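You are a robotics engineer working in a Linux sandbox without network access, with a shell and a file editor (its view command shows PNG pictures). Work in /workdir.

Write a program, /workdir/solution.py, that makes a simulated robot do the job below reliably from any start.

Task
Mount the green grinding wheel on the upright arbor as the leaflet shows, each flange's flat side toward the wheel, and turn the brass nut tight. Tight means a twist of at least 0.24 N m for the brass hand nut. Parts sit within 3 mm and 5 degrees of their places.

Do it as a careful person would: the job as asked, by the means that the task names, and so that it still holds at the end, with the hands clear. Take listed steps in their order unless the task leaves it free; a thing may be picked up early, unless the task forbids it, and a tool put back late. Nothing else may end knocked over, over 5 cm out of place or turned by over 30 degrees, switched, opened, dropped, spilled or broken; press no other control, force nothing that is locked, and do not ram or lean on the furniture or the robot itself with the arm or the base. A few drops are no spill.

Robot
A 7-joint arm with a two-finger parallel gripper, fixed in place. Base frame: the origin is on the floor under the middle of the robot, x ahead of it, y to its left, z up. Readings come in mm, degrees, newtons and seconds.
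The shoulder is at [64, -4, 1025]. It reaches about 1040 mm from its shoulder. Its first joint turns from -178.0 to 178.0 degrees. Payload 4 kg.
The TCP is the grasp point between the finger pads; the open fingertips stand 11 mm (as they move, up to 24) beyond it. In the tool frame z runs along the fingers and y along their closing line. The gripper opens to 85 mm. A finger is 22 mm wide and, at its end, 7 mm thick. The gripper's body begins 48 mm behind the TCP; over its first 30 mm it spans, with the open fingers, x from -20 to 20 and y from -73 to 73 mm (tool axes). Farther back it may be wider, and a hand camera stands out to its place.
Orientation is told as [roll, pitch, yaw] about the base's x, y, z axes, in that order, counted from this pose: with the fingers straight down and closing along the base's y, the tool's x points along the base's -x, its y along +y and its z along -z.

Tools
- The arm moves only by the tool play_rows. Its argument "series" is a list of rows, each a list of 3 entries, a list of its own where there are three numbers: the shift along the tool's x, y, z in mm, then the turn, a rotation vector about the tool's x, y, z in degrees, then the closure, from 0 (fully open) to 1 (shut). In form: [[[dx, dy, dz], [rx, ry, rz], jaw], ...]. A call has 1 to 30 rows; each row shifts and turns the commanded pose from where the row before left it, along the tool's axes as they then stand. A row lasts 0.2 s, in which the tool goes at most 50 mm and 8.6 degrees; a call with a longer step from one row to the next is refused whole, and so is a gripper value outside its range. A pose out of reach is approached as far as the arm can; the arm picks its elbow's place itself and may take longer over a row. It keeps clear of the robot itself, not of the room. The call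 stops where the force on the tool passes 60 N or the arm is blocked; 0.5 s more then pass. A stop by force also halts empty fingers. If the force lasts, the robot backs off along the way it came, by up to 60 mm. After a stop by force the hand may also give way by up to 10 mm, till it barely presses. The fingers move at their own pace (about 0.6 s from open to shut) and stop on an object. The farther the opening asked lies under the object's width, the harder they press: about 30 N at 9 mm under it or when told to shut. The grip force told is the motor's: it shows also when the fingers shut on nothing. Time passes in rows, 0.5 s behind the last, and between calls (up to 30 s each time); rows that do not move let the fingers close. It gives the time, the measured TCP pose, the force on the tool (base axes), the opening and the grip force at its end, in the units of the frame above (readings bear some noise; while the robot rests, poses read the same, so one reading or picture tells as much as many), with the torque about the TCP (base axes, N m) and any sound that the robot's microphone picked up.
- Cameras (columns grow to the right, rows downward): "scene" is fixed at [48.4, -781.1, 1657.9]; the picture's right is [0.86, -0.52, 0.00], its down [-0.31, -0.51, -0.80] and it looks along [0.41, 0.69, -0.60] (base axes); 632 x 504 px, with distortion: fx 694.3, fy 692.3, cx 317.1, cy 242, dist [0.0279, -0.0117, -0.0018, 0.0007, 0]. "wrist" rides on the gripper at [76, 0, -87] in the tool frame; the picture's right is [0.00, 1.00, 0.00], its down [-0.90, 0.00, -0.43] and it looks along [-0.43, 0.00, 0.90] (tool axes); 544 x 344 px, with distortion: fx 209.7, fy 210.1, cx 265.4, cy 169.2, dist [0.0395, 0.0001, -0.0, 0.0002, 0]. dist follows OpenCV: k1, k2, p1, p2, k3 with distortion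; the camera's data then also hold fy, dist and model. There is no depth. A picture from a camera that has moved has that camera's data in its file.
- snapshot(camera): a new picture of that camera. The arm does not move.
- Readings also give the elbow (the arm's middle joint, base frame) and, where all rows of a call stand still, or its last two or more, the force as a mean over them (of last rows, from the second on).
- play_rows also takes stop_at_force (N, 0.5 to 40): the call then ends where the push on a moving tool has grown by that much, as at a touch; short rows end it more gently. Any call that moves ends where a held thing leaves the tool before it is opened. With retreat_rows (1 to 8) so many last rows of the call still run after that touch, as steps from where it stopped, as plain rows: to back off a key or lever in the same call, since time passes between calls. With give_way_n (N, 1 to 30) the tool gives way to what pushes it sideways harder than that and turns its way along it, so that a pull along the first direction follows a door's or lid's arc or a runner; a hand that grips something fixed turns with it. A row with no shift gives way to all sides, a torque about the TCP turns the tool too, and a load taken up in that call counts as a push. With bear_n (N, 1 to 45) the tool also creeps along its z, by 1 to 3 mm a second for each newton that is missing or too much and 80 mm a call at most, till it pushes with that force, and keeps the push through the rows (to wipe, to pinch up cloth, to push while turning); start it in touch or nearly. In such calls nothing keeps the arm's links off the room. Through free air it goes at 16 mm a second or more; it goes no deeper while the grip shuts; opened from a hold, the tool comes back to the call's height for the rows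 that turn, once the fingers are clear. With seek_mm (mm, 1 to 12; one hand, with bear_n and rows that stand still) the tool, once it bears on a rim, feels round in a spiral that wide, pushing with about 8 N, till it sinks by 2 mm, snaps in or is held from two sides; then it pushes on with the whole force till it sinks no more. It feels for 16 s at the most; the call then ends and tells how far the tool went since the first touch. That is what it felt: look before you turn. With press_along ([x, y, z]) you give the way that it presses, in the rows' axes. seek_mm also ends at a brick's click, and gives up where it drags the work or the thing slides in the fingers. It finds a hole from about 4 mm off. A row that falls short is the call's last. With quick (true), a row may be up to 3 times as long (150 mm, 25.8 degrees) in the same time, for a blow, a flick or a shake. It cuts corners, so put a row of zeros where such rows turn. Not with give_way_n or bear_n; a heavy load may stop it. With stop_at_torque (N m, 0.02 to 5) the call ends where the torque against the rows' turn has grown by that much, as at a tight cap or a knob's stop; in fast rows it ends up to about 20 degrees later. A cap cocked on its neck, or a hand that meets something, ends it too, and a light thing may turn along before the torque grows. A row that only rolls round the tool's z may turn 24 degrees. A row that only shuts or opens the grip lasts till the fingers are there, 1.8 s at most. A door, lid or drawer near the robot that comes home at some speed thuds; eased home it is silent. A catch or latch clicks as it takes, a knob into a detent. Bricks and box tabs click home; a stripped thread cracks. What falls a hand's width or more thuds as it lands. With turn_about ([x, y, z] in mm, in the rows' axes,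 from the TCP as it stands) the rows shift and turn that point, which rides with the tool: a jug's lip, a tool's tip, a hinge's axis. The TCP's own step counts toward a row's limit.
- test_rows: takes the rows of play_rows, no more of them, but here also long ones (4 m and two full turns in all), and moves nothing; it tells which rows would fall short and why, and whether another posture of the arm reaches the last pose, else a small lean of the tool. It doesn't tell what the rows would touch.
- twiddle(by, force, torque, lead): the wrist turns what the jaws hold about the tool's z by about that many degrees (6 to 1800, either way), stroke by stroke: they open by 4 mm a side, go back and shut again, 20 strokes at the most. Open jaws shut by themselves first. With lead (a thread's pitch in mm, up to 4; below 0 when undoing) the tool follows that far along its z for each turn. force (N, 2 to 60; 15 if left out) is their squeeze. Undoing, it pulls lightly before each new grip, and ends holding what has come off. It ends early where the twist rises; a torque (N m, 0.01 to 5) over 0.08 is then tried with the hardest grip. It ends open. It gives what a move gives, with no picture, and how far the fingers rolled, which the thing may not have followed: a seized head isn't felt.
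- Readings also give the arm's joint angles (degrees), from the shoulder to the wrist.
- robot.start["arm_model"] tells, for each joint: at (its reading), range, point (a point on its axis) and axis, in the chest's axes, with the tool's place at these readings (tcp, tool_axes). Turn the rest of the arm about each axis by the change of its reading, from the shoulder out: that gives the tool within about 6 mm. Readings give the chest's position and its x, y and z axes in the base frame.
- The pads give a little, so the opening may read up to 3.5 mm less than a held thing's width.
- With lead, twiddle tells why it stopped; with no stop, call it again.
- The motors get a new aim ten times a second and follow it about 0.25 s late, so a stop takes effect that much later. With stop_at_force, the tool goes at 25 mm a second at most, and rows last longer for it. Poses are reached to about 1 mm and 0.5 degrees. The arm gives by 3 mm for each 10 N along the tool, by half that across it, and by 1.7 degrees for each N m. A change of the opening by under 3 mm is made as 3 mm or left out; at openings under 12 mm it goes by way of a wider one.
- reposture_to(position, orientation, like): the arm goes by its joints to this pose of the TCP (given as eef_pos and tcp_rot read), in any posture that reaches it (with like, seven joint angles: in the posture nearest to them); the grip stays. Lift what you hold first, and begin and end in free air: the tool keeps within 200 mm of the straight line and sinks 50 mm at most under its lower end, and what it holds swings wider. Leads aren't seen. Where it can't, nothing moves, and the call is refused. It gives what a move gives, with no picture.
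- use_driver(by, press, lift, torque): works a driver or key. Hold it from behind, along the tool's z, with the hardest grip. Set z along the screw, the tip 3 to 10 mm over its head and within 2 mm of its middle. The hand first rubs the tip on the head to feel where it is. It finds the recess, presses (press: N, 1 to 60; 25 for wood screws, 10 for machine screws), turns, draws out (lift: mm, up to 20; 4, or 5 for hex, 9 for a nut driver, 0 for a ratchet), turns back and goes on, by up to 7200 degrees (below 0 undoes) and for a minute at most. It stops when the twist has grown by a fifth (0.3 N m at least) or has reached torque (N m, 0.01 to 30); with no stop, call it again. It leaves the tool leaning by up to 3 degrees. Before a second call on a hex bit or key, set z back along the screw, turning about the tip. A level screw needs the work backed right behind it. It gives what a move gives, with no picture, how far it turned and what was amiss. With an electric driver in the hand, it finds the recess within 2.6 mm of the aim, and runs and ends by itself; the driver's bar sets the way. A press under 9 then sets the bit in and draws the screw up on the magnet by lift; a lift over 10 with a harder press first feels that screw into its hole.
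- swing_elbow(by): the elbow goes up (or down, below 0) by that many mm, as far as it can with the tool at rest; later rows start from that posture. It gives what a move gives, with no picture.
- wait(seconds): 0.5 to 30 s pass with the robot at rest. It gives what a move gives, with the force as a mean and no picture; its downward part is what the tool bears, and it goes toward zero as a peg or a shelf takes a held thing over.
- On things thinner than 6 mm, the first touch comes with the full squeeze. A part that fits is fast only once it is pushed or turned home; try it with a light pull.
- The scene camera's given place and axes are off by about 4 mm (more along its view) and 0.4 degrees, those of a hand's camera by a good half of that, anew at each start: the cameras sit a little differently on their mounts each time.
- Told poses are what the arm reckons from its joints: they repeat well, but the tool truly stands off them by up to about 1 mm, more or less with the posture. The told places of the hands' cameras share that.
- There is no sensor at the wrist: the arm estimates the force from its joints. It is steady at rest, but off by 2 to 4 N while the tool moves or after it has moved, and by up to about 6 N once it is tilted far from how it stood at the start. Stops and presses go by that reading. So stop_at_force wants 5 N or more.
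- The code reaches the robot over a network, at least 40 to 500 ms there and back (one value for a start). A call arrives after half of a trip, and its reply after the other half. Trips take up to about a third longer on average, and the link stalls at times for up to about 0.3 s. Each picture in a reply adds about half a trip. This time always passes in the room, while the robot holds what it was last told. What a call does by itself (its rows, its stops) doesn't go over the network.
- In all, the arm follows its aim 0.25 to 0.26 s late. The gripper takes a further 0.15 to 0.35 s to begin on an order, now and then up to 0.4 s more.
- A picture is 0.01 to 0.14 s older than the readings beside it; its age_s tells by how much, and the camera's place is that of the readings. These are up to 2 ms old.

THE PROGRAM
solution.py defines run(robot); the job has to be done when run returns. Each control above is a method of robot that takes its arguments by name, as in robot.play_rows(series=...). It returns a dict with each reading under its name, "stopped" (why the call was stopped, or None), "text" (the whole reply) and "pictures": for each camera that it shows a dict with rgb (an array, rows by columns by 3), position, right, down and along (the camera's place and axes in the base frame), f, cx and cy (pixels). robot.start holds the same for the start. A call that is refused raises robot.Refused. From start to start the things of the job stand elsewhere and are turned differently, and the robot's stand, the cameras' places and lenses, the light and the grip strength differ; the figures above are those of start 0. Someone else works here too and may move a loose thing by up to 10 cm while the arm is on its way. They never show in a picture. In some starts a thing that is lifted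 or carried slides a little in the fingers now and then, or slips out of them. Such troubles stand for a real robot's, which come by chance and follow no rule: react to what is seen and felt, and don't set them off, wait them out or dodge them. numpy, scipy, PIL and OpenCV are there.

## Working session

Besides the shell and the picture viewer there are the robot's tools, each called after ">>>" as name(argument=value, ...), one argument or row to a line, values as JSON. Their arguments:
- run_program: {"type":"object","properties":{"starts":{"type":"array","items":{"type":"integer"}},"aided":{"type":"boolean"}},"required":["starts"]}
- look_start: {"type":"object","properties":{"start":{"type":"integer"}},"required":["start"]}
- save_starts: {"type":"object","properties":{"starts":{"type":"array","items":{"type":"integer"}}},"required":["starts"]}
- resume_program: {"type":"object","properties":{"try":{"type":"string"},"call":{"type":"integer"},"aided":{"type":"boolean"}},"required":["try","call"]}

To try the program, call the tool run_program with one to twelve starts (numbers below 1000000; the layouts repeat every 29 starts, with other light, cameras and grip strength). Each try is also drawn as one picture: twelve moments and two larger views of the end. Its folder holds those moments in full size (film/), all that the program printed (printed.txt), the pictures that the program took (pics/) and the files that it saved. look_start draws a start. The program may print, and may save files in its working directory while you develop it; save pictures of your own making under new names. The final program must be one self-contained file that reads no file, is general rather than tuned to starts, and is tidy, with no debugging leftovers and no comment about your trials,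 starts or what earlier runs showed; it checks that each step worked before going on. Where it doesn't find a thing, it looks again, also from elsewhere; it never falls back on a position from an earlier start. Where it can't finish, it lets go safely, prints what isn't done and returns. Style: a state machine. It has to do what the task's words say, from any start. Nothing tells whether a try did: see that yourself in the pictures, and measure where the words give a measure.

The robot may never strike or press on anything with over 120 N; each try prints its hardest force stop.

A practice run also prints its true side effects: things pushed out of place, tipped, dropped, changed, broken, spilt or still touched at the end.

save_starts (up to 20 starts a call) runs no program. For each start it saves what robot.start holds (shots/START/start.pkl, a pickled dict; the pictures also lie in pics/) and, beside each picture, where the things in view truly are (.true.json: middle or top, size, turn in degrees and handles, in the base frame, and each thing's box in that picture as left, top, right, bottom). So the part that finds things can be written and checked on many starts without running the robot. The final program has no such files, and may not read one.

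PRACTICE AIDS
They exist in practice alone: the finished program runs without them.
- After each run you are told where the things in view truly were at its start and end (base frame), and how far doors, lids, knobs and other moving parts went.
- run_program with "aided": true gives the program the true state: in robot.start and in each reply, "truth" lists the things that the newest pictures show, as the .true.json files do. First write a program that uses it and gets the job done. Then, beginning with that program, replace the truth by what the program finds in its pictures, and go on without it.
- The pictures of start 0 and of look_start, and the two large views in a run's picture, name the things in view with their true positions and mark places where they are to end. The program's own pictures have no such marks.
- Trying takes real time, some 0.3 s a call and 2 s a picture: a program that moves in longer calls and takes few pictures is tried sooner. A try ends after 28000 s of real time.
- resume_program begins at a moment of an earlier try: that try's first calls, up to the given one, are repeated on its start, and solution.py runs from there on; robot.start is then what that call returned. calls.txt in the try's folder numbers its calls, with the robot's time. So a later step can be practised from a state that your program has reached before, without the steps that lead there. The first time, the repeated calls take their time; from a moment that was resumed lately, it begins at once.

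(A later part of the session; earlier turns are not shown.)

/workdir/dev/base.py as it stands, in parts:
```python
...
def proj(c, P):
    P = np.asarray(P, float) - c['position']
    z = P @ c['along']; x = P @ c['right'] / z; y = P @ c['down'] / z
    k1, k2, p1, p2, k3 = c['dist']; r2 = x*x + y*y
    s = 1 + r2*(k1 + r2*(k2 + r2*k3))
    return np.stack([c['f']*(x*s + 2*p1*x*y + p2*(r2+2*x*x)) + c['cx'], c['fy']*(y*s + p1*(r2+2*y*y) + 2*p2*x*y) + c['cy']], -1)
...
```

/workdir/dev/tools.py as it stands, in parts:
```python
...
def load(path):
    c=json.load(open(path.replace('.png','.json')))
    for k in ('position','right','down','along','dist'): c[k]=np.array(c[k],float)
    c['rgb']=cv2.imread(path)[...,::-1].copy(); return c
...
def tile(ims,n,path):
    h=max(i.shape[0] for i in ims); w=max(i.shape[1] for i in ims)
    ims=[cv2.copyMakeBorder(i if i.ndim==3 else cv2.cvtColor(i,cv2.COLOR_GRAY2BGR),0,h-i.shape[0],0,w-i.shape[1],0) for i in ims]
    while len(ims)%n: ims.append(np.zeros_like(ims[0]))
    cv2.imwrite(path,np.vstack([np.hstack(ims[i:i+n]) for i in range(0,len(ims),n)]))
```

>>> run_program(
  starts=[0,3,5,6,8,27],
  aided=true,
)

```text
start 0: the program ran to its end; ended at 63 s after 62 calls; force stops 1, the hardest at 60 N; side effects: none; picture: runs/008_start0/film.png
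truly, at the start (base frame, mm): wheel flange middle [691.0, 213.0, 746.0], turned -96.0 degrees; paper blotter middle [585.0, 100.0, 758.0], turned -90.0 degrees; reducing bush middle [724.0, 149.0, 749.0], turned 167.0 degrees; green grinding wheel middle [669.0, -155.0, 780.0], turned -85.0 degrees; paper blotter middle [585.0, 10.0, 758.0], turned -90.0 degrees; wheel flange middle [580.0, -75.0, 747.0], turned -1.0 degrees; brass hand nut middle [565.0, 172.0, 748.0], turned -93.0 degrees; blotter rest middle [585.0, 55.0, 751.0], turned -90.0 degrees; round wooden prop middle [669.0, -155.0, 755.0], turned -85.0 degrees
truly, at the end (base frame, mm): wheel flange middle [691.0, 213.0, 746.0], turned -96.0 degrees; paper blotter middle [585.0, 100.0, 758.0], turned -90.0 degrees; reducing bush middle [724.0, 149.0, 749.0], turned 167.0 degrees; green grinding wheel middle [672.0, -152.0, 780.0], turned -87.0 degrees; paper blotter middle [585.0, 10.0, 758.0], turned -90.0 degrees; wheel flange middle [580.0, -75.0, 747.0], turned -1.0 degrees; brass hand nut middle [565.0, 172.0, 748.0], turned -93.0 degrees; blotter rest middle [585.0, 55.0, 751.0], turned -90.0 degrees; arbor leaflet middle [1001.0, 100.0, 873.0], turned -103.0 degrees; round wooden prop middle [670.0, -153.0, 755.0], turned -85.0 degrees
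nt angles': [2.8, 68.4, 3.9, 14.6, -3.9, 101.8, -1.8], 'stopped': None} []
cal {'time_s': 17.1, 'eef_pos': [698.3, 30.3, 854.1], 'tcp_rot': [-13.2, 7.4, 119.4], 'force': [0.0, -1.0, -1.4], 'ft_torque': [-0.1, -0.17, -0.02], 'grip_width': 85.2, 'grip_force': 0.1, 'joint angles': [10.0, 44.7, 12.8, 78.9, -12.8, 42.6, -53.4], 'stopped': None} []
cal {'time_s': 20.1, 'eef_pos': [698.2, 30.0, 855.5], 'tcp_rot': [-13.4, -7.6, 60.9], 'force': [-0.8, 0.7, -1.1], 'ft_torque': [-0.32, -0.15, -0.21], 'grip_width': 85.2, 'grip_force': 0.1, 'joint angles': [18.3, 46.2, 28.0, 79.6, -28.2, 45.1, -102.8], 'stopped': None} []
cal {'time_s': 21.8, 'eef_pos': [697.1, 67.0, 858.6], 'tcp_rot': [-16.4, 19.3, 84.4], 'force': [0.2, 0.2, 0.6], 'ft_torque': [-0.11, -0.02, -0.14], 'grip_width': 85.2, 'grip_force': 0.0, 'joint angles': [35.7, 52.7, 37.7, 73.2, -7.9, 50.4, -101.5], 'stopped': None} []
cal {'time_s': 24.1, 'eef_pos': [697.8, -6.9, 858.6], 'tcp_rot': [-16.1, -19.2, 95.4], 'force': [0.1, -1.2, 0.3], 'ft_torque': [-0.01, -0.03, -0.03], 'grip_width': 85.2, 'grip_force': 0.0, 'joint angles': [-9.4, 47.2, 3.7, 75.8, -33.1, 51.2, -55.8], 'stopped': None} []
cal {'time_s': 29.3, 'eef_pos': [698.5, 29.6, 855.5], 'tcp_rot': [13.3, 7.4, -119.1], 'force': [0.6, -0.5, -0.9], 'ft_torque': [-0.01, 0.17, -0.15], 'grip_width': 85.2, 'grip_force': 0.1, 'joint angles': [-4.9, 45.5, -14.4, 78.2, 16.9, 43.0, 45.1], 'stopped': None} []
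cal {'time_s': 31.7, 'eef_pos': [698.3, 28.9, 854.8], 'tcp_rot': [13.2, -7.4, -60.9], 'force': [0.9, -1.4, -0.5], 'ft_torque': [0.01, 0.1, -0.14], 'grip_width': 85.2, 'grip_force': 0.0, 'joint angles': [-12.6, 48.3, -29.1, 77.8, 31.9, 46.2, 95.0], 'stopped': None} []
cal {'time_s': 33.3, 'eef_pos': [698.1, -7.5, 858.0], 'tcp_rot': [16.0, 19.4, -84.6], 'force': [-0.2, -1.3, -1.0], 'ft_torque': [0.09, -0.18, -0.02], 'grip_width': 85.2, 'grip_force': 0.1, 'joint angles': [-30.9, 54.1, -39.5, 74.5, 12.2, 46.9, 93.7], 'stopped': None} []
cal {'time_s': 35.1, 'eef_pos': [697.5, 67.0, 858.7], 'tcp_rot': [16.1, -19.2, -95.4], 'force': [0.1, 1.3, 0.1], 'ft_torque': [-0.44, -0.11, -0.21], 'grip_width': 85.2, 'grip_force': 0.1, 'joint angles': [13.9, 49.3, -6.0, 71.8, 34.5, 55.9, 50.9], 'stopped': None} []
cal {'time_s': 36.4, 'eef_pos': [674.8, 30.3, 941.1], 'tcp_rot': [15.2, 0.0, -89.9], 'force': [0.0, 0.4, -0.6], 'ft_torque': [-0.19, -0.06, -0.17], 'grip_width': 85.2, 'grip_force': 0.1, 'joint angles': [-9.1, 37.9, -21.9, 77.1, 18.8, 53.0, 73.9], 'stopped': None} []

start 3: the program ran to its end; ended at 69 s after 59 calls; force stops 0; side effects: none; picture: runs/008_start3/film.png
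truly, at the start (base frame, mm): wheel flange middle [525.0, 331.0, 746.0], turned -87.0 degrees; paper blotter middle [453.0, 207.0, 758.0], turned -73.0 degrees; reducing bush middle [664.0, 89.0, 749.0], turned 82.0 degrees; green grinding wheel middle [632.0, -14.0, 780.0], turned -90.0 degrees; paper blotter middle [480.0, 121.0, 758.0], turned -73.0 degrees; wheel flange middle [430.0, 409.0, 747.0], turned 52.0 degrees; brass hand nut middle [509.0, 47.0, 748.0], turned -176.0 degrees; blotter rest middle [467.0, 164.0, 751.0], turned -73.0 degrees; round wooden prop middle [632.0, -14.0, 755.0], turned -90.0 degrees; orange scrap tray middle [570.0, -175.0, 755.0], turned 0.0 degrees
truly, at the end (base frame, mm): wheel flange middle [525.0, 331.0, 746.0], turned -87.0 degrees; paper blotter middle [453.0, 207.0, 758.0], turned -73.0 degrees; reducing bush middle [664.0, 89.0, 749.0], turned 82.0 degrees; green grinding wheel middle [632.0, -14.0, 780.0], turned -90.0 degrees; paper blotter middle [480.0, 121.0, 758.0], turned -73.0 degrees; wheel flange middle [430.0, 409.0, 747.0], turned 52.0 degrees; brass hand nut middle [509.0, 47.0, 748.0], turned -176.0 degrees; blotter rest middle [467.0, 164.0, 751.0], turned -73.0 degrees
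force': 0.0, 'joint angles': [14.6, 71.0, -0.2, 7.7, -3.5, 114.4, -15.7], 'stopped': None} []
cal {'time_s': 20.2, 'eef_pos': [623.4, 179.7, 876.6], 'tcp_rot': [-5.5, 3.3, 119.8], 'force': [-0.2, 0.2, -0.4], 'ft_torque': [0.13, 0.15, -0.12], 'grip_width': 85.3, 'grip_force': 0.0, 'joint angles': [26.0, 42.5, 13.3, 76.9, -8.5, 55.5, -72.1], 'stopped': None} []
cal {'time_s': 22.6, 'eef_pos': [623.9, 179.9, 876.2], 'tcp_rot': [-5.8, -3.4, 60.1], 'force': [0.0, 1.2, -0.6], 'ft_torque': [-0.04, 0.15, -0.16], 'grip_width': 85.3, 'grip_force': 0.0, 'joint angles': [34.1, 44.1, 28.6, 77.7, -21.4, 56.9, -123.0], 'stopped': None} []
cal {'time_s': 24.3, 'eef_pos': [623.4, 216.8, 878.2], 'tcp_rot': [-6.8, 20.1, 87.7], 'force': [-1.5, 0.5, 0.2], 'ft_torque': [-0.11, -0.02, 0.01], 'grip_width': 85.3, 'grip_force': 0.0, 'joint angles': [44.5, 53.8, 30.8, 61.0, -3.7, 72.4, -114.4], 'stopped': None} []
cal {'time_s': 26.8, 'eef_pos': [623.6, 142.8, 878.7], 'tcp_rot': [-6.9, -19.7, 92.4], 'force': [0.9, 1.0, -1.3], 'ft_torque': [-0.01, 0.18, -0.21], 'grip_width': 85.3, 'grip_force': 0.1, 'joint angles': [8.1, 40.3, 7.0, 84.3, -31.0, 52.3, -73.2], 'stopped': None} []
cal {'time_s': 32.1, 'eef_pos': [624.1, 179.4, 876.0], 'tcp_rot': [5.7, 3.0, -120.1], 'force': [-1.6, 0.7, 0.4], 'ft_torque': [-0.14, -0.18, -0.17], 'grip_width': 85.3, 'grip_force': 0.1, 'joint angles': [10.5, 43.7, -15.4, 75.8, 15.8, 56.5, 30.4], 'stopped': None} []
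cal {'time_s': 34.5, 'eef_pos': [623.8, 179.3, 875.6], 'tcp_rot': [5.7, -3.2, -60.2], 'force': [0.1, 0.2, 0.1], 'ft_torque': [0.08, 0.1, 0.0], 'grip_width': 85.3, 'grip_force': 0.0, 'joint angles': [2.9, 46.2, -29.9, 75.9, 28.0, 58.8, 82.3], 'stopped': None} []
cal {'time_s': 36.2, 'eef_pos': [623.7, 142.1, 879.6], 'tcp_rot': [7.0, 19.6, -87.5], 'force': [0.6, 0.5, -1.6], 'ft_torque': [0.05, 0.08, -0.1], 'grip_width': 85.3, 'grip_force': 0.1, 'joint angles': [-16.3, 46.0, -36.6, 83.1, 9.3, 47.7, 76.8], 'stopped': None} []
cal {'time_s': 38.0, 'eef_pos': [624.1, 216.5, 880.1], 'tcp_rot': [6.9, -19.9, -92.3], 'force': [0.5, 0.4, 0.2], 'ft_torque': [-0.03, 0.13, -0.11], 'grip_width': 85.3, 'grip_force': 0.1, 'joint angles': [26.0, 52.4, -11.8, 59.8, 30.3, 77.0, 45.8], 'stopped': None} []
cal {'time_s': 39.3, 'eef_pos': [613.3, 179.4, 966.1], 'tcp_rot': [6.7, 0.1, -89.7], 'force': [0.2, 1.3, -0.7], 'ft_torque': [-0.11, 0.17, -0.14], 'grip_width': 85.3, 'grip_force': 0.0, 'joint angles': [7.1, 38.0, -22.4, 70.5, 17.5, 68.2, 60.1], 'stopped': None} []

start 5: the program ran to its end; ended at 85 s after 62 calls; force stops 0; side effects: none; picture: runs/008_start5/film.png
truly, at the start (base frame, mm): wheel flange middle [547.0, 259.0, 746.0], turned -111.0 degrees; paper blotter middle [532.0, 120.0, 758.0], turned -97.0 degrees; reducing bush middle [558.0, -139.0, 749.0], turned -174.0 degrees; green grinding wheel middle [692.0, -59.0, 780.0], turned -91.0 degrees; paper blotter middle [522.0, 31.0, 758.0], turned -97.0 degrees; wheel flange middle [678.0, 348.0, 747.0], turned -85.0 degrees; brass hand nut middle [553.0, -54.0, 748.0], turned 34.0 degrees; clamp plate middle [525.0, -425.0, 744.0], turned -90.0 degrees; orange scrap tray middle [620.0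, -275.0, 755.0], turned 0.0 degrees
truly, at the end (base frame, mm): wheel flange middle [547.0, 259.0, 746.0], turned -111.0 degrees; paper blotter middle [532.0, 120.0, 758.0], turned -97.0 degrees; reducing bush middle [558.0, -139.0, 749.0], turned -174.0 degrees; green grinding wheel middle [693.0, -60.0, 780.0], turned -91.0 degrees; paper blotter middle [522.0, 31.0, 758.0], turned -97.0 degrees; wheel flange middle [678.0, 348.0, 747.0], turned -85.0 degrees; brass hand nut middle [553.0, -54.0, 748.0], turned 34.0 degrees; blotter rest middle [527.0, 76.0, 751.0], turned -97.0 degrees; round wooden prop middle [693.0, -59.0, 755.0], turned -91.0 degrees; arbor leaflet middle [954.0, 28.0, 873.0], turned -105.0 degrees
orce': 0.0, 'joint angles': [6.6, 67.8, 0.9, 16.0, -2.0, 105.3, -6.4], 'stopped': None} []
cal {'time_s': 18.4, 'eef_pos': [666.0, 80.4, 863.0], 'tcp_rot': [-9.4, 5.1, 119.6], 'force': [1.5, -1.2, -0.5], 'ft_torque': [0.16, 0.18, -0.1], 'grip_width': 85.1, 'grip_force': 0.2, 'joint angles': [15.3, 43.2, 13.0, 79.1, -10.6, 48.2, -60.2], 'stopped': None} []
cal {'time_s': 21.4, 'eef_pos': [665.5, 80.8, 863.3], 'tcp_rot': [-9.3, -5.4, 60.7], 'force': [0.5, -0.8, -0.5], 'ft_torque': [0.0, 0.01, -0.12], 'grip_width': 85.1, 'grip_force': 0.0, 'joint angles': [23.7, 44.8, 28.3, 79.7, -24.7, 50.5, -110.0], 'stopped': None} []
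cal {'time_s': 24.0, 'eef_pos': [665.1, 118.9, 866.5], 'tcp_rot': [-11.6, 19.5, 86.5], 'force': [2.3, -0.2, -1.2], 'ft_torque': [0.0, 0.2, -0.26], 'grip_width': 85.1, 'grip_force': 0.0, 'joint angles': [38.7, 51.7, 34.5, 70.6, -5.0, 58.5, -105.8], 'stopped': None} []
cal {'time_s': 26.6, 'eef_pos': [665.3, 43.6, 866.3], 'tcp_rot': [-11.1, -19.5, 94.1], 'force': [1.3, -0.6, -0.9], 'ft_torque': [0.05, 0.12, -0.03], 'grip_width': 85.1, 'grip_force': 0.0, 'joint angles': [-3.3, 44.3, 5.6, 79.3, -31.7, 53.3, -62.1], 'stopped': None} []
cal {'time_s': 31.9, 'eef_pos': [665.7, 81.5, 862.6], 'tcp_rot': [9.2, 5.6, -119.1], 'force': [1.7, 1.5, 1.8], 'ft_torque': [-0.35, 0.29, -0.13], 'grip_width': 85.1, 'grip_force': 0.0, 'joint angles': [-0.4, 44.2, -15.5, 78.5, 16.3, 48.7, 40.8], 'stopped': None} []
cal {'time_s': 35.0, 'eef_pos': [665.9, 81.3, 862.8], 'tcp_rot': [9.2, -5.2, -60.1], 'force': [0.2, 1.1, 0.5], 'ft_torque': [-0.12, 0.04, -0.09], 'grip_width': 85.1, 'grip_force': 0.0, 'joint angles': [-7.6, 47.0, -29.8, 77.7, 30.1, 52.3, 91.3], 'stopped': None} []
cal {'time_s': 37.5, 'eef_pos': [665.3, 43.9, 866.1], 'tcp_rot': [11.1, 19.8, -86.2], 'force': [1.0, -0.1, 0.0], 'ft_torque': [-0.09, 0.17, 0.02], 'grip_width': 85.1, 'grip_force': 0.1, 'joint angles': [-26.3, 50.6, -38.1, 78.1, 10.6, 48.7, 87.8], 'stopped': None} []
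cal {'time_s': 40.2, 'eef_pos': [664.7, 118.7, 866.9], 'tcp_rot': [11.4, -19.6, -93.6], 'force': [1.4, -0.5, -0.9], 'ft_torque': [0.01, 0.08, -0.13], 'grip_width': 85.1, 'grip_force': 0.1, 'joint angles': [17.5, 49.4, -9.2, 69.0, 33.1, 64.4, 49.6], 'stopped': None} []
cal {'time_s': 42.6, 'eef_pos': [648.6, 80.5, 951.7], 'tcp_rot': [10.8, 0.4, -89.8], 'force': [-0.7, 0.3, 0.2], 'ft_torque': [-0.08, -0.07, -0.03], 'grip_width': 85.1, 'grip_force': 0.1, 'joint angles': [-4.2, 37.4, -22.5, 75.1, 17.9, 60.0, 69.7], 'stopped': None} []

start 6: the program ran to its end; ended at 67 s after 62 calls; force stops 0; side effects: none; picture: runs/008_start6/film.png
truly, at the start (base frame, mm): wheel flange middle [511.0, 347.0, 746.0], turned -70.0 degrees; paper blotter middle [400.0, 231.0, 758.0], turned -81.0 degrees; reducing bush middle [391.0, 65.0, 749.0], turned 68.0 degrees; green grinding wheel middle [591.0, -61.0, 780.0], turned -59.0 degrees; paper blotter middle [414.0, 142.0, 758.0], turned -81.0 degrees; wheel flange middle [620.0, 272.0, 747.0], turned -93.0 degrees; brass hand nut middle [434.0, -86.0, 748.0], turned 79.0 degrees; blotter rest middle [407.0, 187.0, 751.0], turned -81.0 degrees
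truly, at the end (base frame, mm): wheel flange middle [511.0, 347.0, 746.0], turned -70.0 degrees; paper blotter middle [400.0, 231.0, 758.0], turned -81.0 degrees; reducing bush middle [391.0, 65.0, 749.0], turned 68.0 degrees; green grinding wheel middle [591.0, -61.0, 780.0], turned -59.0 degrees; paper blotter middle [414.0, 142.0, 758.0], turned -81.0 degrees; wheel flange middle [620.0, 272.0, 747.0], turned -93.0 degrees; brass hand nut middle [434.0, -86.0, 748.0], turned 79.0 degrees; blotter rest middle [407.0, 187.0, 751.0], turned -81.0 degrees; arbor leaflet middle [832.0, 135.0, 873.0], turned -103.0 degrees; round wooden prop middle [591.0, -61.0, 755.0], turned -59.0 degrees
force': 0.0, 'joint angles': [10.8, 63.7, 0.4, 24.5, -4.0, 111.6, -11.3], 'stopped': None} []
cal {'time_s': 18.0, 'eef_pos': [581.9, 128.5, 890.1], 'tcp_rot': [-0.3, 0.0, 120.0], 'force': [-1.2, -0.8, 0.2], 'ft_torque': [0.08, -0.17, 0.28], 'grip_width': 85.2, 'grip_force': 0.0, 'joint angles': [21.9, 38.8, 14.2, 81.2, -10.3, 61.0, -65.7], 'stopped': None} []
cal {'time_s': 20.4, 'eef_pos': [581.6, 128.0, 889.5], 'tcp_rot': [-0.2, 0.1, 59.7], 'force': [0.8, -0.5, -0.7], 'ft_torque': [-0.11, 0.19, 0.14], 'grip_width': 85.2, 'grip_force': 0.1, 'joint angles': [30.7, 40.7, 29.8, 81.6, -21.1, 63.2, -117.7], 'stopped': None} []
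cal {'time_s': 22.2, 'eef_pos': [581.6, 165.6, 893.6], 'tcp_rot': [0.1, 20.1, 90.2], 'force': [-0.2, 0.7, 1.0], 'ft_torque': [0.08, -0.08, 0.17], 'grip_width': 85.2, 'grip_force': 0.1, 'joint angles': [42.1, 48.1, 30.0, 69.6, -3.0, 73.5, -108.4], 'stopped': None} []
cal {'time_s': 24.1, 'eef_pos': [581.8, 92.5, 893.5], 'tcp_rot': [-0.1, -20.2, 90.3], 'force': [-0.8, -2.0, -1.1], 'ft_torque': [0.45, 0.08, 0.12], 'grip_width': 85.2, 'grip_force': 0.1, 'joint angles': [5.2, 38.1, 11.5, 85.6, -31.1, 62.2, -69.7], 'stopped': None} []
cal {'time_s': 28.8, 'eef_pos': [582.2, 128.1, 889.8], 'tcp_rot': [0.0, 0.3, -119.8], 'force': [-0.1, 0.3, 0.8], 'ft_torque': [-0.13, 0.15, 0.05], 'grip_width': 85.2, 'grip_force': 0.1, 'joint angles': [4.4, 39.9, -15.9, 80.4, 11.3, 61.1, 37.9], 'stopped': None} []
cal {'time_s': 31.3, 'eef_pos': [581.8, 128.5, 890.3], 'tcp_rot': [0.3, 0.2, -59.9], 'force': [0.0, -0.6, 0.4], 'ft_torque': [0.31, 0.04, 0.22], 'grip_width': 85.2, 'grip_force': 0.1, 'joint angles': [-3.6, 42.6, -31.0, 80.0, 22.7, 63.3, 89.3], 'stopped': None} []
cal {'time_s': 33.1, 'eef_pos': [581.3, 91.5, 893.3], 'tcp_rot': [-0.1, 20.0, -90.3], 'force': [-0.1, -0.3, -0.8], 'ft_torque': [0.08, -0.16, 0.16], 'grip_width': 85.2, 'grip_force': 0.1, 'joint angles': [-21.4, 43.1, -34.6, 84.4, 3.5, 56.3, 82.8], 'stopped': None} []
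cal {'time_s': 35.1, 'eef_pos': [581.9, 166.0, 893.3], 'tcp_rot': [0.1, -19.8, -90.3], 'force': [0.6, 1.2, 0.8], 'ft_torque': [-0.07, 0.12, 0.02], 'grip_width': 85.2, 'grip_force': 0.0, 'joint angles': [20.4, 47.0, -14.0, 68.5, 27.7, 77.8, 49.8], 'stopped': None} []
cal {'time_s': 36.6, 'eef_pos': [581.3, 128.6, 980.1], 'tcp_rot': [0.4, 0.0, -89.8], 'force': [-0.2, 1.0, -0.9], 'ft_torque': [-0.18, 0.0, -0.02], 'grip_width': 85.2, 'grip_force': 0.0, 'joint angles': [1.3, 35.7, -23.0, 71.6, 13.8, 74.9, 66.3], 'stopped': None} []

start 8: the program ran to its end; ended at 69 s after 62 calls; force stops 0; side effects: none; picture: runs/008_start8/film.png
truly, at the start (base frame, mm): wheel flange middle [621.0, 353.0, 746.0], turned -84.0 degrees; paper blotter middle [513.0, 189.0, 758.0], turned -82.0 degrees; reducing bush middle [682.0, -71.0, 749.0], turned -89.0 degrees; green grinding wheel middle [614.0, -65.0, 780.0], turned -70.0 degrees; paper blotter middle [525.0, 100.0, 758.0], turned -82.0 degrees; wheel flange middle [535.0, 288.0, 747.0], turned 126.0 degrees; brass hand nut middle [537.0, -138.0, 748.0], turned 35.0 degrees; round wooden prop middle [614.0, -65.0, 755.0], turned -70.0 degrees; orange scrap tray middle [620.0, -275.0, 755.0], turned 0.0 degrees; clamp plate middle [525.0, -425.0, 744.0], turned -90.0 degrees
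truly, at the end (base frame, mm): wheel flange middle [621.0, 353.0, 746.0], turned -84.0 degrees; paper blotter middle [513.0, 189.0, 758.0], turned -82.0 degrees; green grinding wheel middle [620.0, -66.0, 780.0], turned -71.0 degrees; paper blotter middle [525.0, 100.0, 758.0], turned -82.0 degrees; wheel flange middle [535.0, 288.0, 747.0], turned 126.0 degrees; brass hand nut middle [537.0, -138.0, 748.0], turned 35.0 degrees; blotter rest middle [519.0, 145.0, 751.0], turned -82.0 degrees; arbor leaflet middle [912.0, 109.0, 873.0], turned -104.0 degrees; round wooden prop middle [618.0, -66.0, 755.0], turned -71.0 degrees
.0, 'joint angles': [6.5, 71.8, 1.1, 6.6, -2.3, 111.8, -6.7], 'stopped': None} []
cal {'time_s': 18.1, 'eef_pos': [664.1, 80.5, 864.5], 'tcp_rot': [-8.6, 4.7, 119.7], 'force': [-1.7, -1.3, 1.2], 'ft_torque': [0.08, -0.39, 0.07], 'grip_width': 85.2, 'grip_force': 0.2, 'joint angles': [15.1, 43.3, 12.7, 78.3, -10.2, 49.7, -60.5], 'stopped': None} []
cal {'time_s': 20.7, 'eef_pos': [664.0, 80.7, 864.2], 'tcp_rot': [-8.3, -5.0, 60.3], 'force': [-0.6, -0.7, 3.4], 'ft_torque': [0.03, -0.22, 0.09], 'grip_width': 85.2, 'grip_force': 0.0, 'joint angles': [23.2, 45.0, 27.9, 78.6, -24.1, 52.2, -110.8], 'stopped': None} []
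cal {'time_s': 22.6, 'eef_pos': [664.1, 117.8, 868.5], 'tcp_rot': [-10.6, 19.8, 86.6], 'force': [0.1, 0.3, 1.3], 'ft_torque': [-0.03, -0.15, 0.04], 'grip_width': 85.2, 'grip_force': 0.1, 'joint angles': [38.0, 51.9, 33.7, 69.3, -4.4, 60.3, -105.9], 'stopped': None} []
cal {'time_s': 24.6, 'eef_pos': [663.7, 43.4, 868.3], 'tcp_rot': [-10.8, -19.6, 93.6], 'force': [-1.7, 0.4, 0.6], 'ft_torque': [-0.04, -0.35, -0.14], 'grip_width': 85.2, 'grip_force': 0.1, 'joint angles': [-3.4, 44.1, 5.7, 79.3, -31.6, 53.7, -62.7], 'stopped': None} []
cal {'time_s': 29.3, 'eef_pos': [664.6, 80.5, 866.2], 'tcp_rot': [8.7, 5.1, -119.4], 'force': [-1.0, -1.1, 1.5], 'ft_torque': [0.1, -0.28, -0.08], 'grip_width': 85.2, 'grip_force': 0.0, 'joint angles': [-0.3, 44.2, -15.5, 77.6, 16.2, 50.3, 40.8], 'stopped': None} []
cal {'time_s': 31.8, 'eef_pos': [663.8, 79.9, 864.5], 'tcp_rot': [8.6, -4.9, -60.4], 'force': [-1.6, 0.7, 0.9], 'ft_torque': [-0.23, -0.24, 0.03], 'grip_width': 85.2, 'grip_force': 0.1, 'joint angles': [-7.6, 47.0, -29.8, 77.2, 29.7, 53.3, 91.4], 'stopped': None} []
cal {'time_s': 33.6, 'eef_pos': [663.6, 42.7, 867.9], 'tcp_rot': [10.5, 19.8, -86.5], 'force': [-0.8, 0.0, -0.2], 'ft_torque': [-0.13, -0.26, -0.08], 'grip_width': 85.2, 'grip_force': 0.0, 'joint angles': [-26.1, 50.4, -37.8, 77.8, 10.2, 49.6, 87.8], 'stopped': None} []
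cal {'time_s': 36.2, 'eef_pos': [663.4, 116.7, 868.3], 'tcp_rot': [10.3, -19.4, -93.5], 'force': [-1.4, 0.8, 1.9], 'ft_torque': [-0.08, -0.22, 0.01], 'grip_width': 85.2, 'grip_force': 0.0, 'joint angles': [16.8, 49.6, -9.9, 68.1, 32.5, 65.7, 50.5], 'stopped': None} []
cal {'time_s': 37.8, 'eef_pos': [648.5, 79.0, 954.5], 'tcp_rot': [10.1, 0.2, -90.3], 'force': [-1.7, 0.8, 2.4], 'ft_torque': [-0.15, -0.27, -0.12], 'grip_width': 85.2, 'grip_force': 0.1, 'joint angles': [-4.0, 37.7, -22.4, 73.8, 17.8, 61.6, 69.6], 'stopped': None} []

start 27: the program ran to its end; ended at 68 s after 62 calls; force stops 1, the hardest at 60 N; side effects: none; picture: runs/008_start27/film.png
truly, at the start (base frame, mm): wheel flange middle [515.0, 377.0, 746.0], turned -102.0 degrees; paper blotter middle [454.0, 246.0, 758.0], turned -70.0 degrees; reducing bush middle [491.0, -22.0, 749.0], turned 2.0 degrees; green grinding wheel middle [549.0, -52.0, 780.0], turned -90.0 degrees; paper blotter middle [485.0, 162.0, 758.0], turned -70.0 degrees; wheel flange middle [552.0, 489.0, 747.0], turned -164.0 degrees; brass hand nut middle [614.0, 348.0, 748.0], turned 36.0 degrees; round wooden prop middle [549.0, -52.0, 755.0], turned -90.0 degrees
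truly, at the end (base frame, mm): wheel flange middle [515.0, 377.0, 746.0], turned -102.0 degrees; paper blotter middle [454.0, 246.0, 758.0], turned -70.0 degrees; reducing bush middle [491.0, -22.0, 749.0], turned 2.0 degrees; green grinding wheel middle [549.0, -52.0, 780.0], turned -90.0 degrees; paper blotter middle [485.0, 162.0, 758.0], turned -70.0 degrees; wheel flange middle [552.0, 489.0, 747.0], turned -164.0 degrees; brass hand nut middle [614.0, 348.0, 748.0], turned 36.0 degrees; blotter rest middle [470.0, 204.0, 751.0], turned -70.0 degrees; arbor leaflet middle [812.0, 130.0, 873.0], turned -93.0 degrees
e': 0.1, 'joint angles': [14.3, 72.2, -0.5, 5.0, -3.2, 117.0, -15.6], 'stopped': None} []
cal {'time_s': 17.6, 'eef_pos': [619.8, 173.4, 879.6], 'tcp_rot': [-4.8, 2.7, 119.9], 'force': [1.5, 0.9, 0.5], 'ft_torque': [-0.05, 0.26, -0.12], 'grip_width': 85.2, 'grip_force': 0.1, 'joint angles': [24.8, 42.0, 12.4, 77.0, -8.2, 56.6, -71.7], 'stopped': None} []
cal {'time_s': 20.1, 'eef_pos': [619.6, 174.6, 879.3], 'tcp_rot': [-4.6, -2.8, 59.9], 'force': [-0.4, -0.9, 0.6], 'ft_torque': [0.08, 0.01, 0.03], 'grip_width': 85.2, 'grip_force': 0.0, 'joint angles': [33.0, 43.8, 27.7, 77.2, -20.8, 58.7, -123.0], 'stopped': None} []
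cal {'time_s': 22.0, 'eef_pos': [619.2, 211.8, 882.4], 'tcp_rot': [-5.6, 19.9, 88.1], 'force': [1.2, 0.7, -0.2], 'ft_torque': [-0.03, 0.26, 0.01], 'grip_width': 85.2, 'grip_force': 0.1, 'joint angles': [43.5, 53.0, 29.6, 61.3, -3.1, 73.3, -113.8], 'stopped': None} []
cal {'time_s': 24.0, 'eef_pos': [618.9, 136.9, 882.7], 'tcp_rot': [-5.7, -19.9, 91.7], 'force': [0.2, -0.7, 0.3], 'ft_torque': [0.12, 0.15, -0.17], 'grip_width': 85.2, 'grip_force': 0.0, 'joint angles': [7.4, 40.1, 7.1, 83.8, -30.5, 54.1, -73.9], 'stopped': None} []
cal {'time_s': 28.6, 'eef_pos': [619.0, 174.3, 879.1], 'tcp_rot': [4.6, 2.4, -120.0], 'force': [0.6, -1.1, 0.4], 'ft_torque': [0.14, 0.22, 0.12], 'grip_width': 85.2, 'grip_force': 0.1, 'joint angles': [9.5, 43.5, -16.2, 75.7, 15.5, 58.1, 31.3], 'stopped': None} []
cal {'time_s': 31.0, 'eef_pos': [619.3, 174.6, 877.9], 'tcp_rot': [4.5, -2.7, -60.0], 'force': [0.7, -0.8, 0.5], 'ft_torque': [-0.09, 0.15, -0.11], 'grip_width': 85.2, 'grip_force': 0.0, 'joint angles': [2.2, 46.2, -30.7, 75.4, 27.5, 60.6, 83.2], 'stopped': None} []
cal {'time_s': 32.9, 'eef_pos': [619.1, 136.9, 882.5], 'tcp_rot': [5.8, 19.8, -88.2], 'force': [-0.5, -1.4, -0.2], 'ft_torque': [0.13, 0.05, -0.14], 'grip_width': 85.2, 'grip_force': 0.1, 'joint angles': [-17.0, 45.8, -36.8, 82.8, 8.7, 49.3, 76.9], 'stopped': None} []
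cal {'time_s': 34.7, 'eef_pos': [620.3, 210.5, 883.2], 'tcp_rot': [5.6, -19.6, -92.1], 'force': [-0.8, 1.0, -0.3], 'ft_torque': [-0.2, -0.02, -0.01], 'grip_width': 85.2, 'grip_force': 0.1, 'joint angles': [24.8, 52.0, -12.9, 60.1, 30.1, 77.8, 46.6], 'stopped': None} []
cal {'time_s': 36.3, 'eef_pos': [611.2, 174.3, 968.6], 'tcp_rot': [5.5, -0.1, -90.1], 'force': [0.4, -0.5, -0.1], 'ft_torque': [-0.09, 0.12, -0.15], 'grip_width': 85.2, 'grip_force': 0.0, 'joint angles': [6.4, 38.3, -22.9, 69.5, 17.4, 70.2, 60.4], 'stopped': None} []
```

```bash
cd /workdir; ls runs
```

```text
003_start1
004_start0
005_start0
006_start0
007_start0
008_start0
008_start27
008_start3
008_start5
008_start6
008_start8
```

```bash
cd /workdir; mkdir -p src; cat > src/10_geometry.py <<'EOF'
# ---------------------------------------------------------------- geometry

UP = np.array([0.0, 0.0, 1.0])
FINGERS_DOWN = np.diag([-1.0, 1.0, -1.0])


def turn(rotvec):
    """Rotation matrix of a rotation vector in degrees."""
    return Rotation.from_rotvec(np.asarray(rotvec, float), degrees=True).as_matrix()


def turn_between(a, b):
    """Rotation vector in degrees, in the axes a, that takes the axes a to b."""
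    return Rotation.from_matrix(a.T @ b).as_rotvec(degrees=True)


def axes_of(rpy):
    return Rotation.from_euler("xyz", rpy, degrees=True).as_matrix() @ FINGERS_DOWN


def rpy_of(axes):
    return Rotation.from_matrix(axes @ FINGERS_DOWN).as_euler("xyz", degrees=True)


def upright(yaw, lean=0.0):
    """Tool axes with the fingers down, leaning about their closing line."""
    return axes_of([0, 0, yaw]) @ turn([0, lean, 0])


def sideways(heading, dip, side):
    """Tool axes for a pinch from the side: the fingers point along the heading,
    dip below the level and close vertically; side is +1 with the tool's y up."""
    return axes_of([0, 0, heading - 90 * side]) @ turn([-side * (90 - dip), 0, 0])


def level(heading):
    return np.array([math.cos(math.radians(heading)), math.sin(math.radians(heading)), 0.0])


def at(xy, z):
    return np.array([xy[0], xy[1], z], float)


def apart(a, b):
    """Distance in plan."""
    return math.hypot(a[0] - b[0], a[1] - b[1])


def wrap(angle):
    return (angle + 180.0) % 360.0 - 180.0


def knuckle_angle(width):
    return math.acos((width / 2 - 5.7) / 57.5) - math.atan2(44, 37)


def tip_reach(width):
    """How far the fingertips stand beyond the TCP at this opening."""
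    a = knuckle_angle(width)
    return 37 * math.sin(a) + 44 * math.cos(a) - 33


def hand_blocks(width):
    """The hand as convex blocks, each given by its corners in the tool's axes."""
    a, tip, pad = knuckle_angle(width), tip_reach(width), width / 2
    knuckle = (30.6 + 31.5 * math.cos(a) + 3.8 * math.sin(a),
               31.5 * math.sin(a) - 3.8 * math.cos(a) - 83.5)
    outlines = [
        (11, [(pad, tip), (pad + 7.5, tip), (pad + 15, tip - 38), (pad, tip - 38)]),
        (14, [(pad, tip - 38), (pad + 15, tip - 36), (pad + 31, tip - 47), (pad + 31, tip - 56),
              (pad, tip - 52)]),
        (14, [(pad + 31, tip - 47), (knuckle[0] + 6, knuckle[1] + 2),
              (knuckle[0] + 4, knuckle[1] - 6), (30, -92), (pad + 18, tip - 52)]),
        (20, [(pad + 2, tip - 42), (pad + 11, tip - 39), (pad + 14, tip - 47), (20, -82), (8, -76)]),
    ]
    blocks = [np.array([(x, s * y, z) for y, z in outline for x in (-half, half)])
              for half, outline in outlines for s in (-1, 1)]
    boxes = [((-30, 30), (-42, 42), (-90, -64)),       # palm
             ((-40, 40), (-42, 42), (-150, -90)),      # gripper body
             ((60, 100), (-24, 24), (-120, -80)),      # hand camera
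             ((-65, -40), (-25, 25), (-150, -95)),     # box behind the gripper
             ((40, 85), (-46, 46), (-185, -145))]      # vision module
    return blocks + [np.array(list(itertools.product(*box)), float) for box in boxes]
EOF
cat > src/00_head.py <<'EOF'
import itertools
import math

import cv2
import numpy as np
from scipy import ndimage
from scipy.optimize import least_squares
from scipy.spatial.transform import Rotation

EOF
cat > dev/t_mask.py <<'EOF'
from tools import *
exec(open('/workdir/src/00_head.py').read()); exec(open('/workdir/src/10_geometry.py').read())
assert np.allclose(sideways(30,20,-1),__import__('base').sideways(30,20,-1)) and np.allclose(sideways(30,20,1),__import__('base').sideways(30,20,1))
ims=[]
for run,idx in (('004_start0',[1,9]),('005_start0',[3]),('007_start0',[1,4])):
    L=pickle.load(open(f'/workdir/runs/{run}/log.pkl','rb'))
    P=[(L[i-1] if 'eef_pos' in L[i-1] else L[i-2],l['pictures']['wrist']) for i,l in enumerate(L) if 'wrist' in l['pictures']]
    for k in idx:
        r,c=P[k]
        im=cv2.resize(np.clip(c['rgb'][170:,:,::-1]**.6*10,0,255).astype(np.uint8),None,fx=2,fy=2)
        for b in hand_blocks(r['grip_width'])[:9]:
            uv=proj(c,b@axes_of(r['tcp_rot']).T+r['eef_pos'])
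            cv2.polylines(im,[cv2.convexHull(((uv-[0,170])*2).astype(np.int32))],True,(0,255,255))
        ims.append(im)
tile(ims[1:],1,'/workdir/pics/m.png')
print(L[-1].keys(), L[-1]['pictures']['wrist'].keys())
EOF
cd dev; python3 t_mask.py
```

```text
dict_keys(['stopped', 'text', 'taken', 'truth', 'pictures']) dict_keys(['position', 'right', 'down', 'along', 'f', 'cx', 'cy', 'fy', 'dist', 'model', 'age_s', 'rgb'])
```

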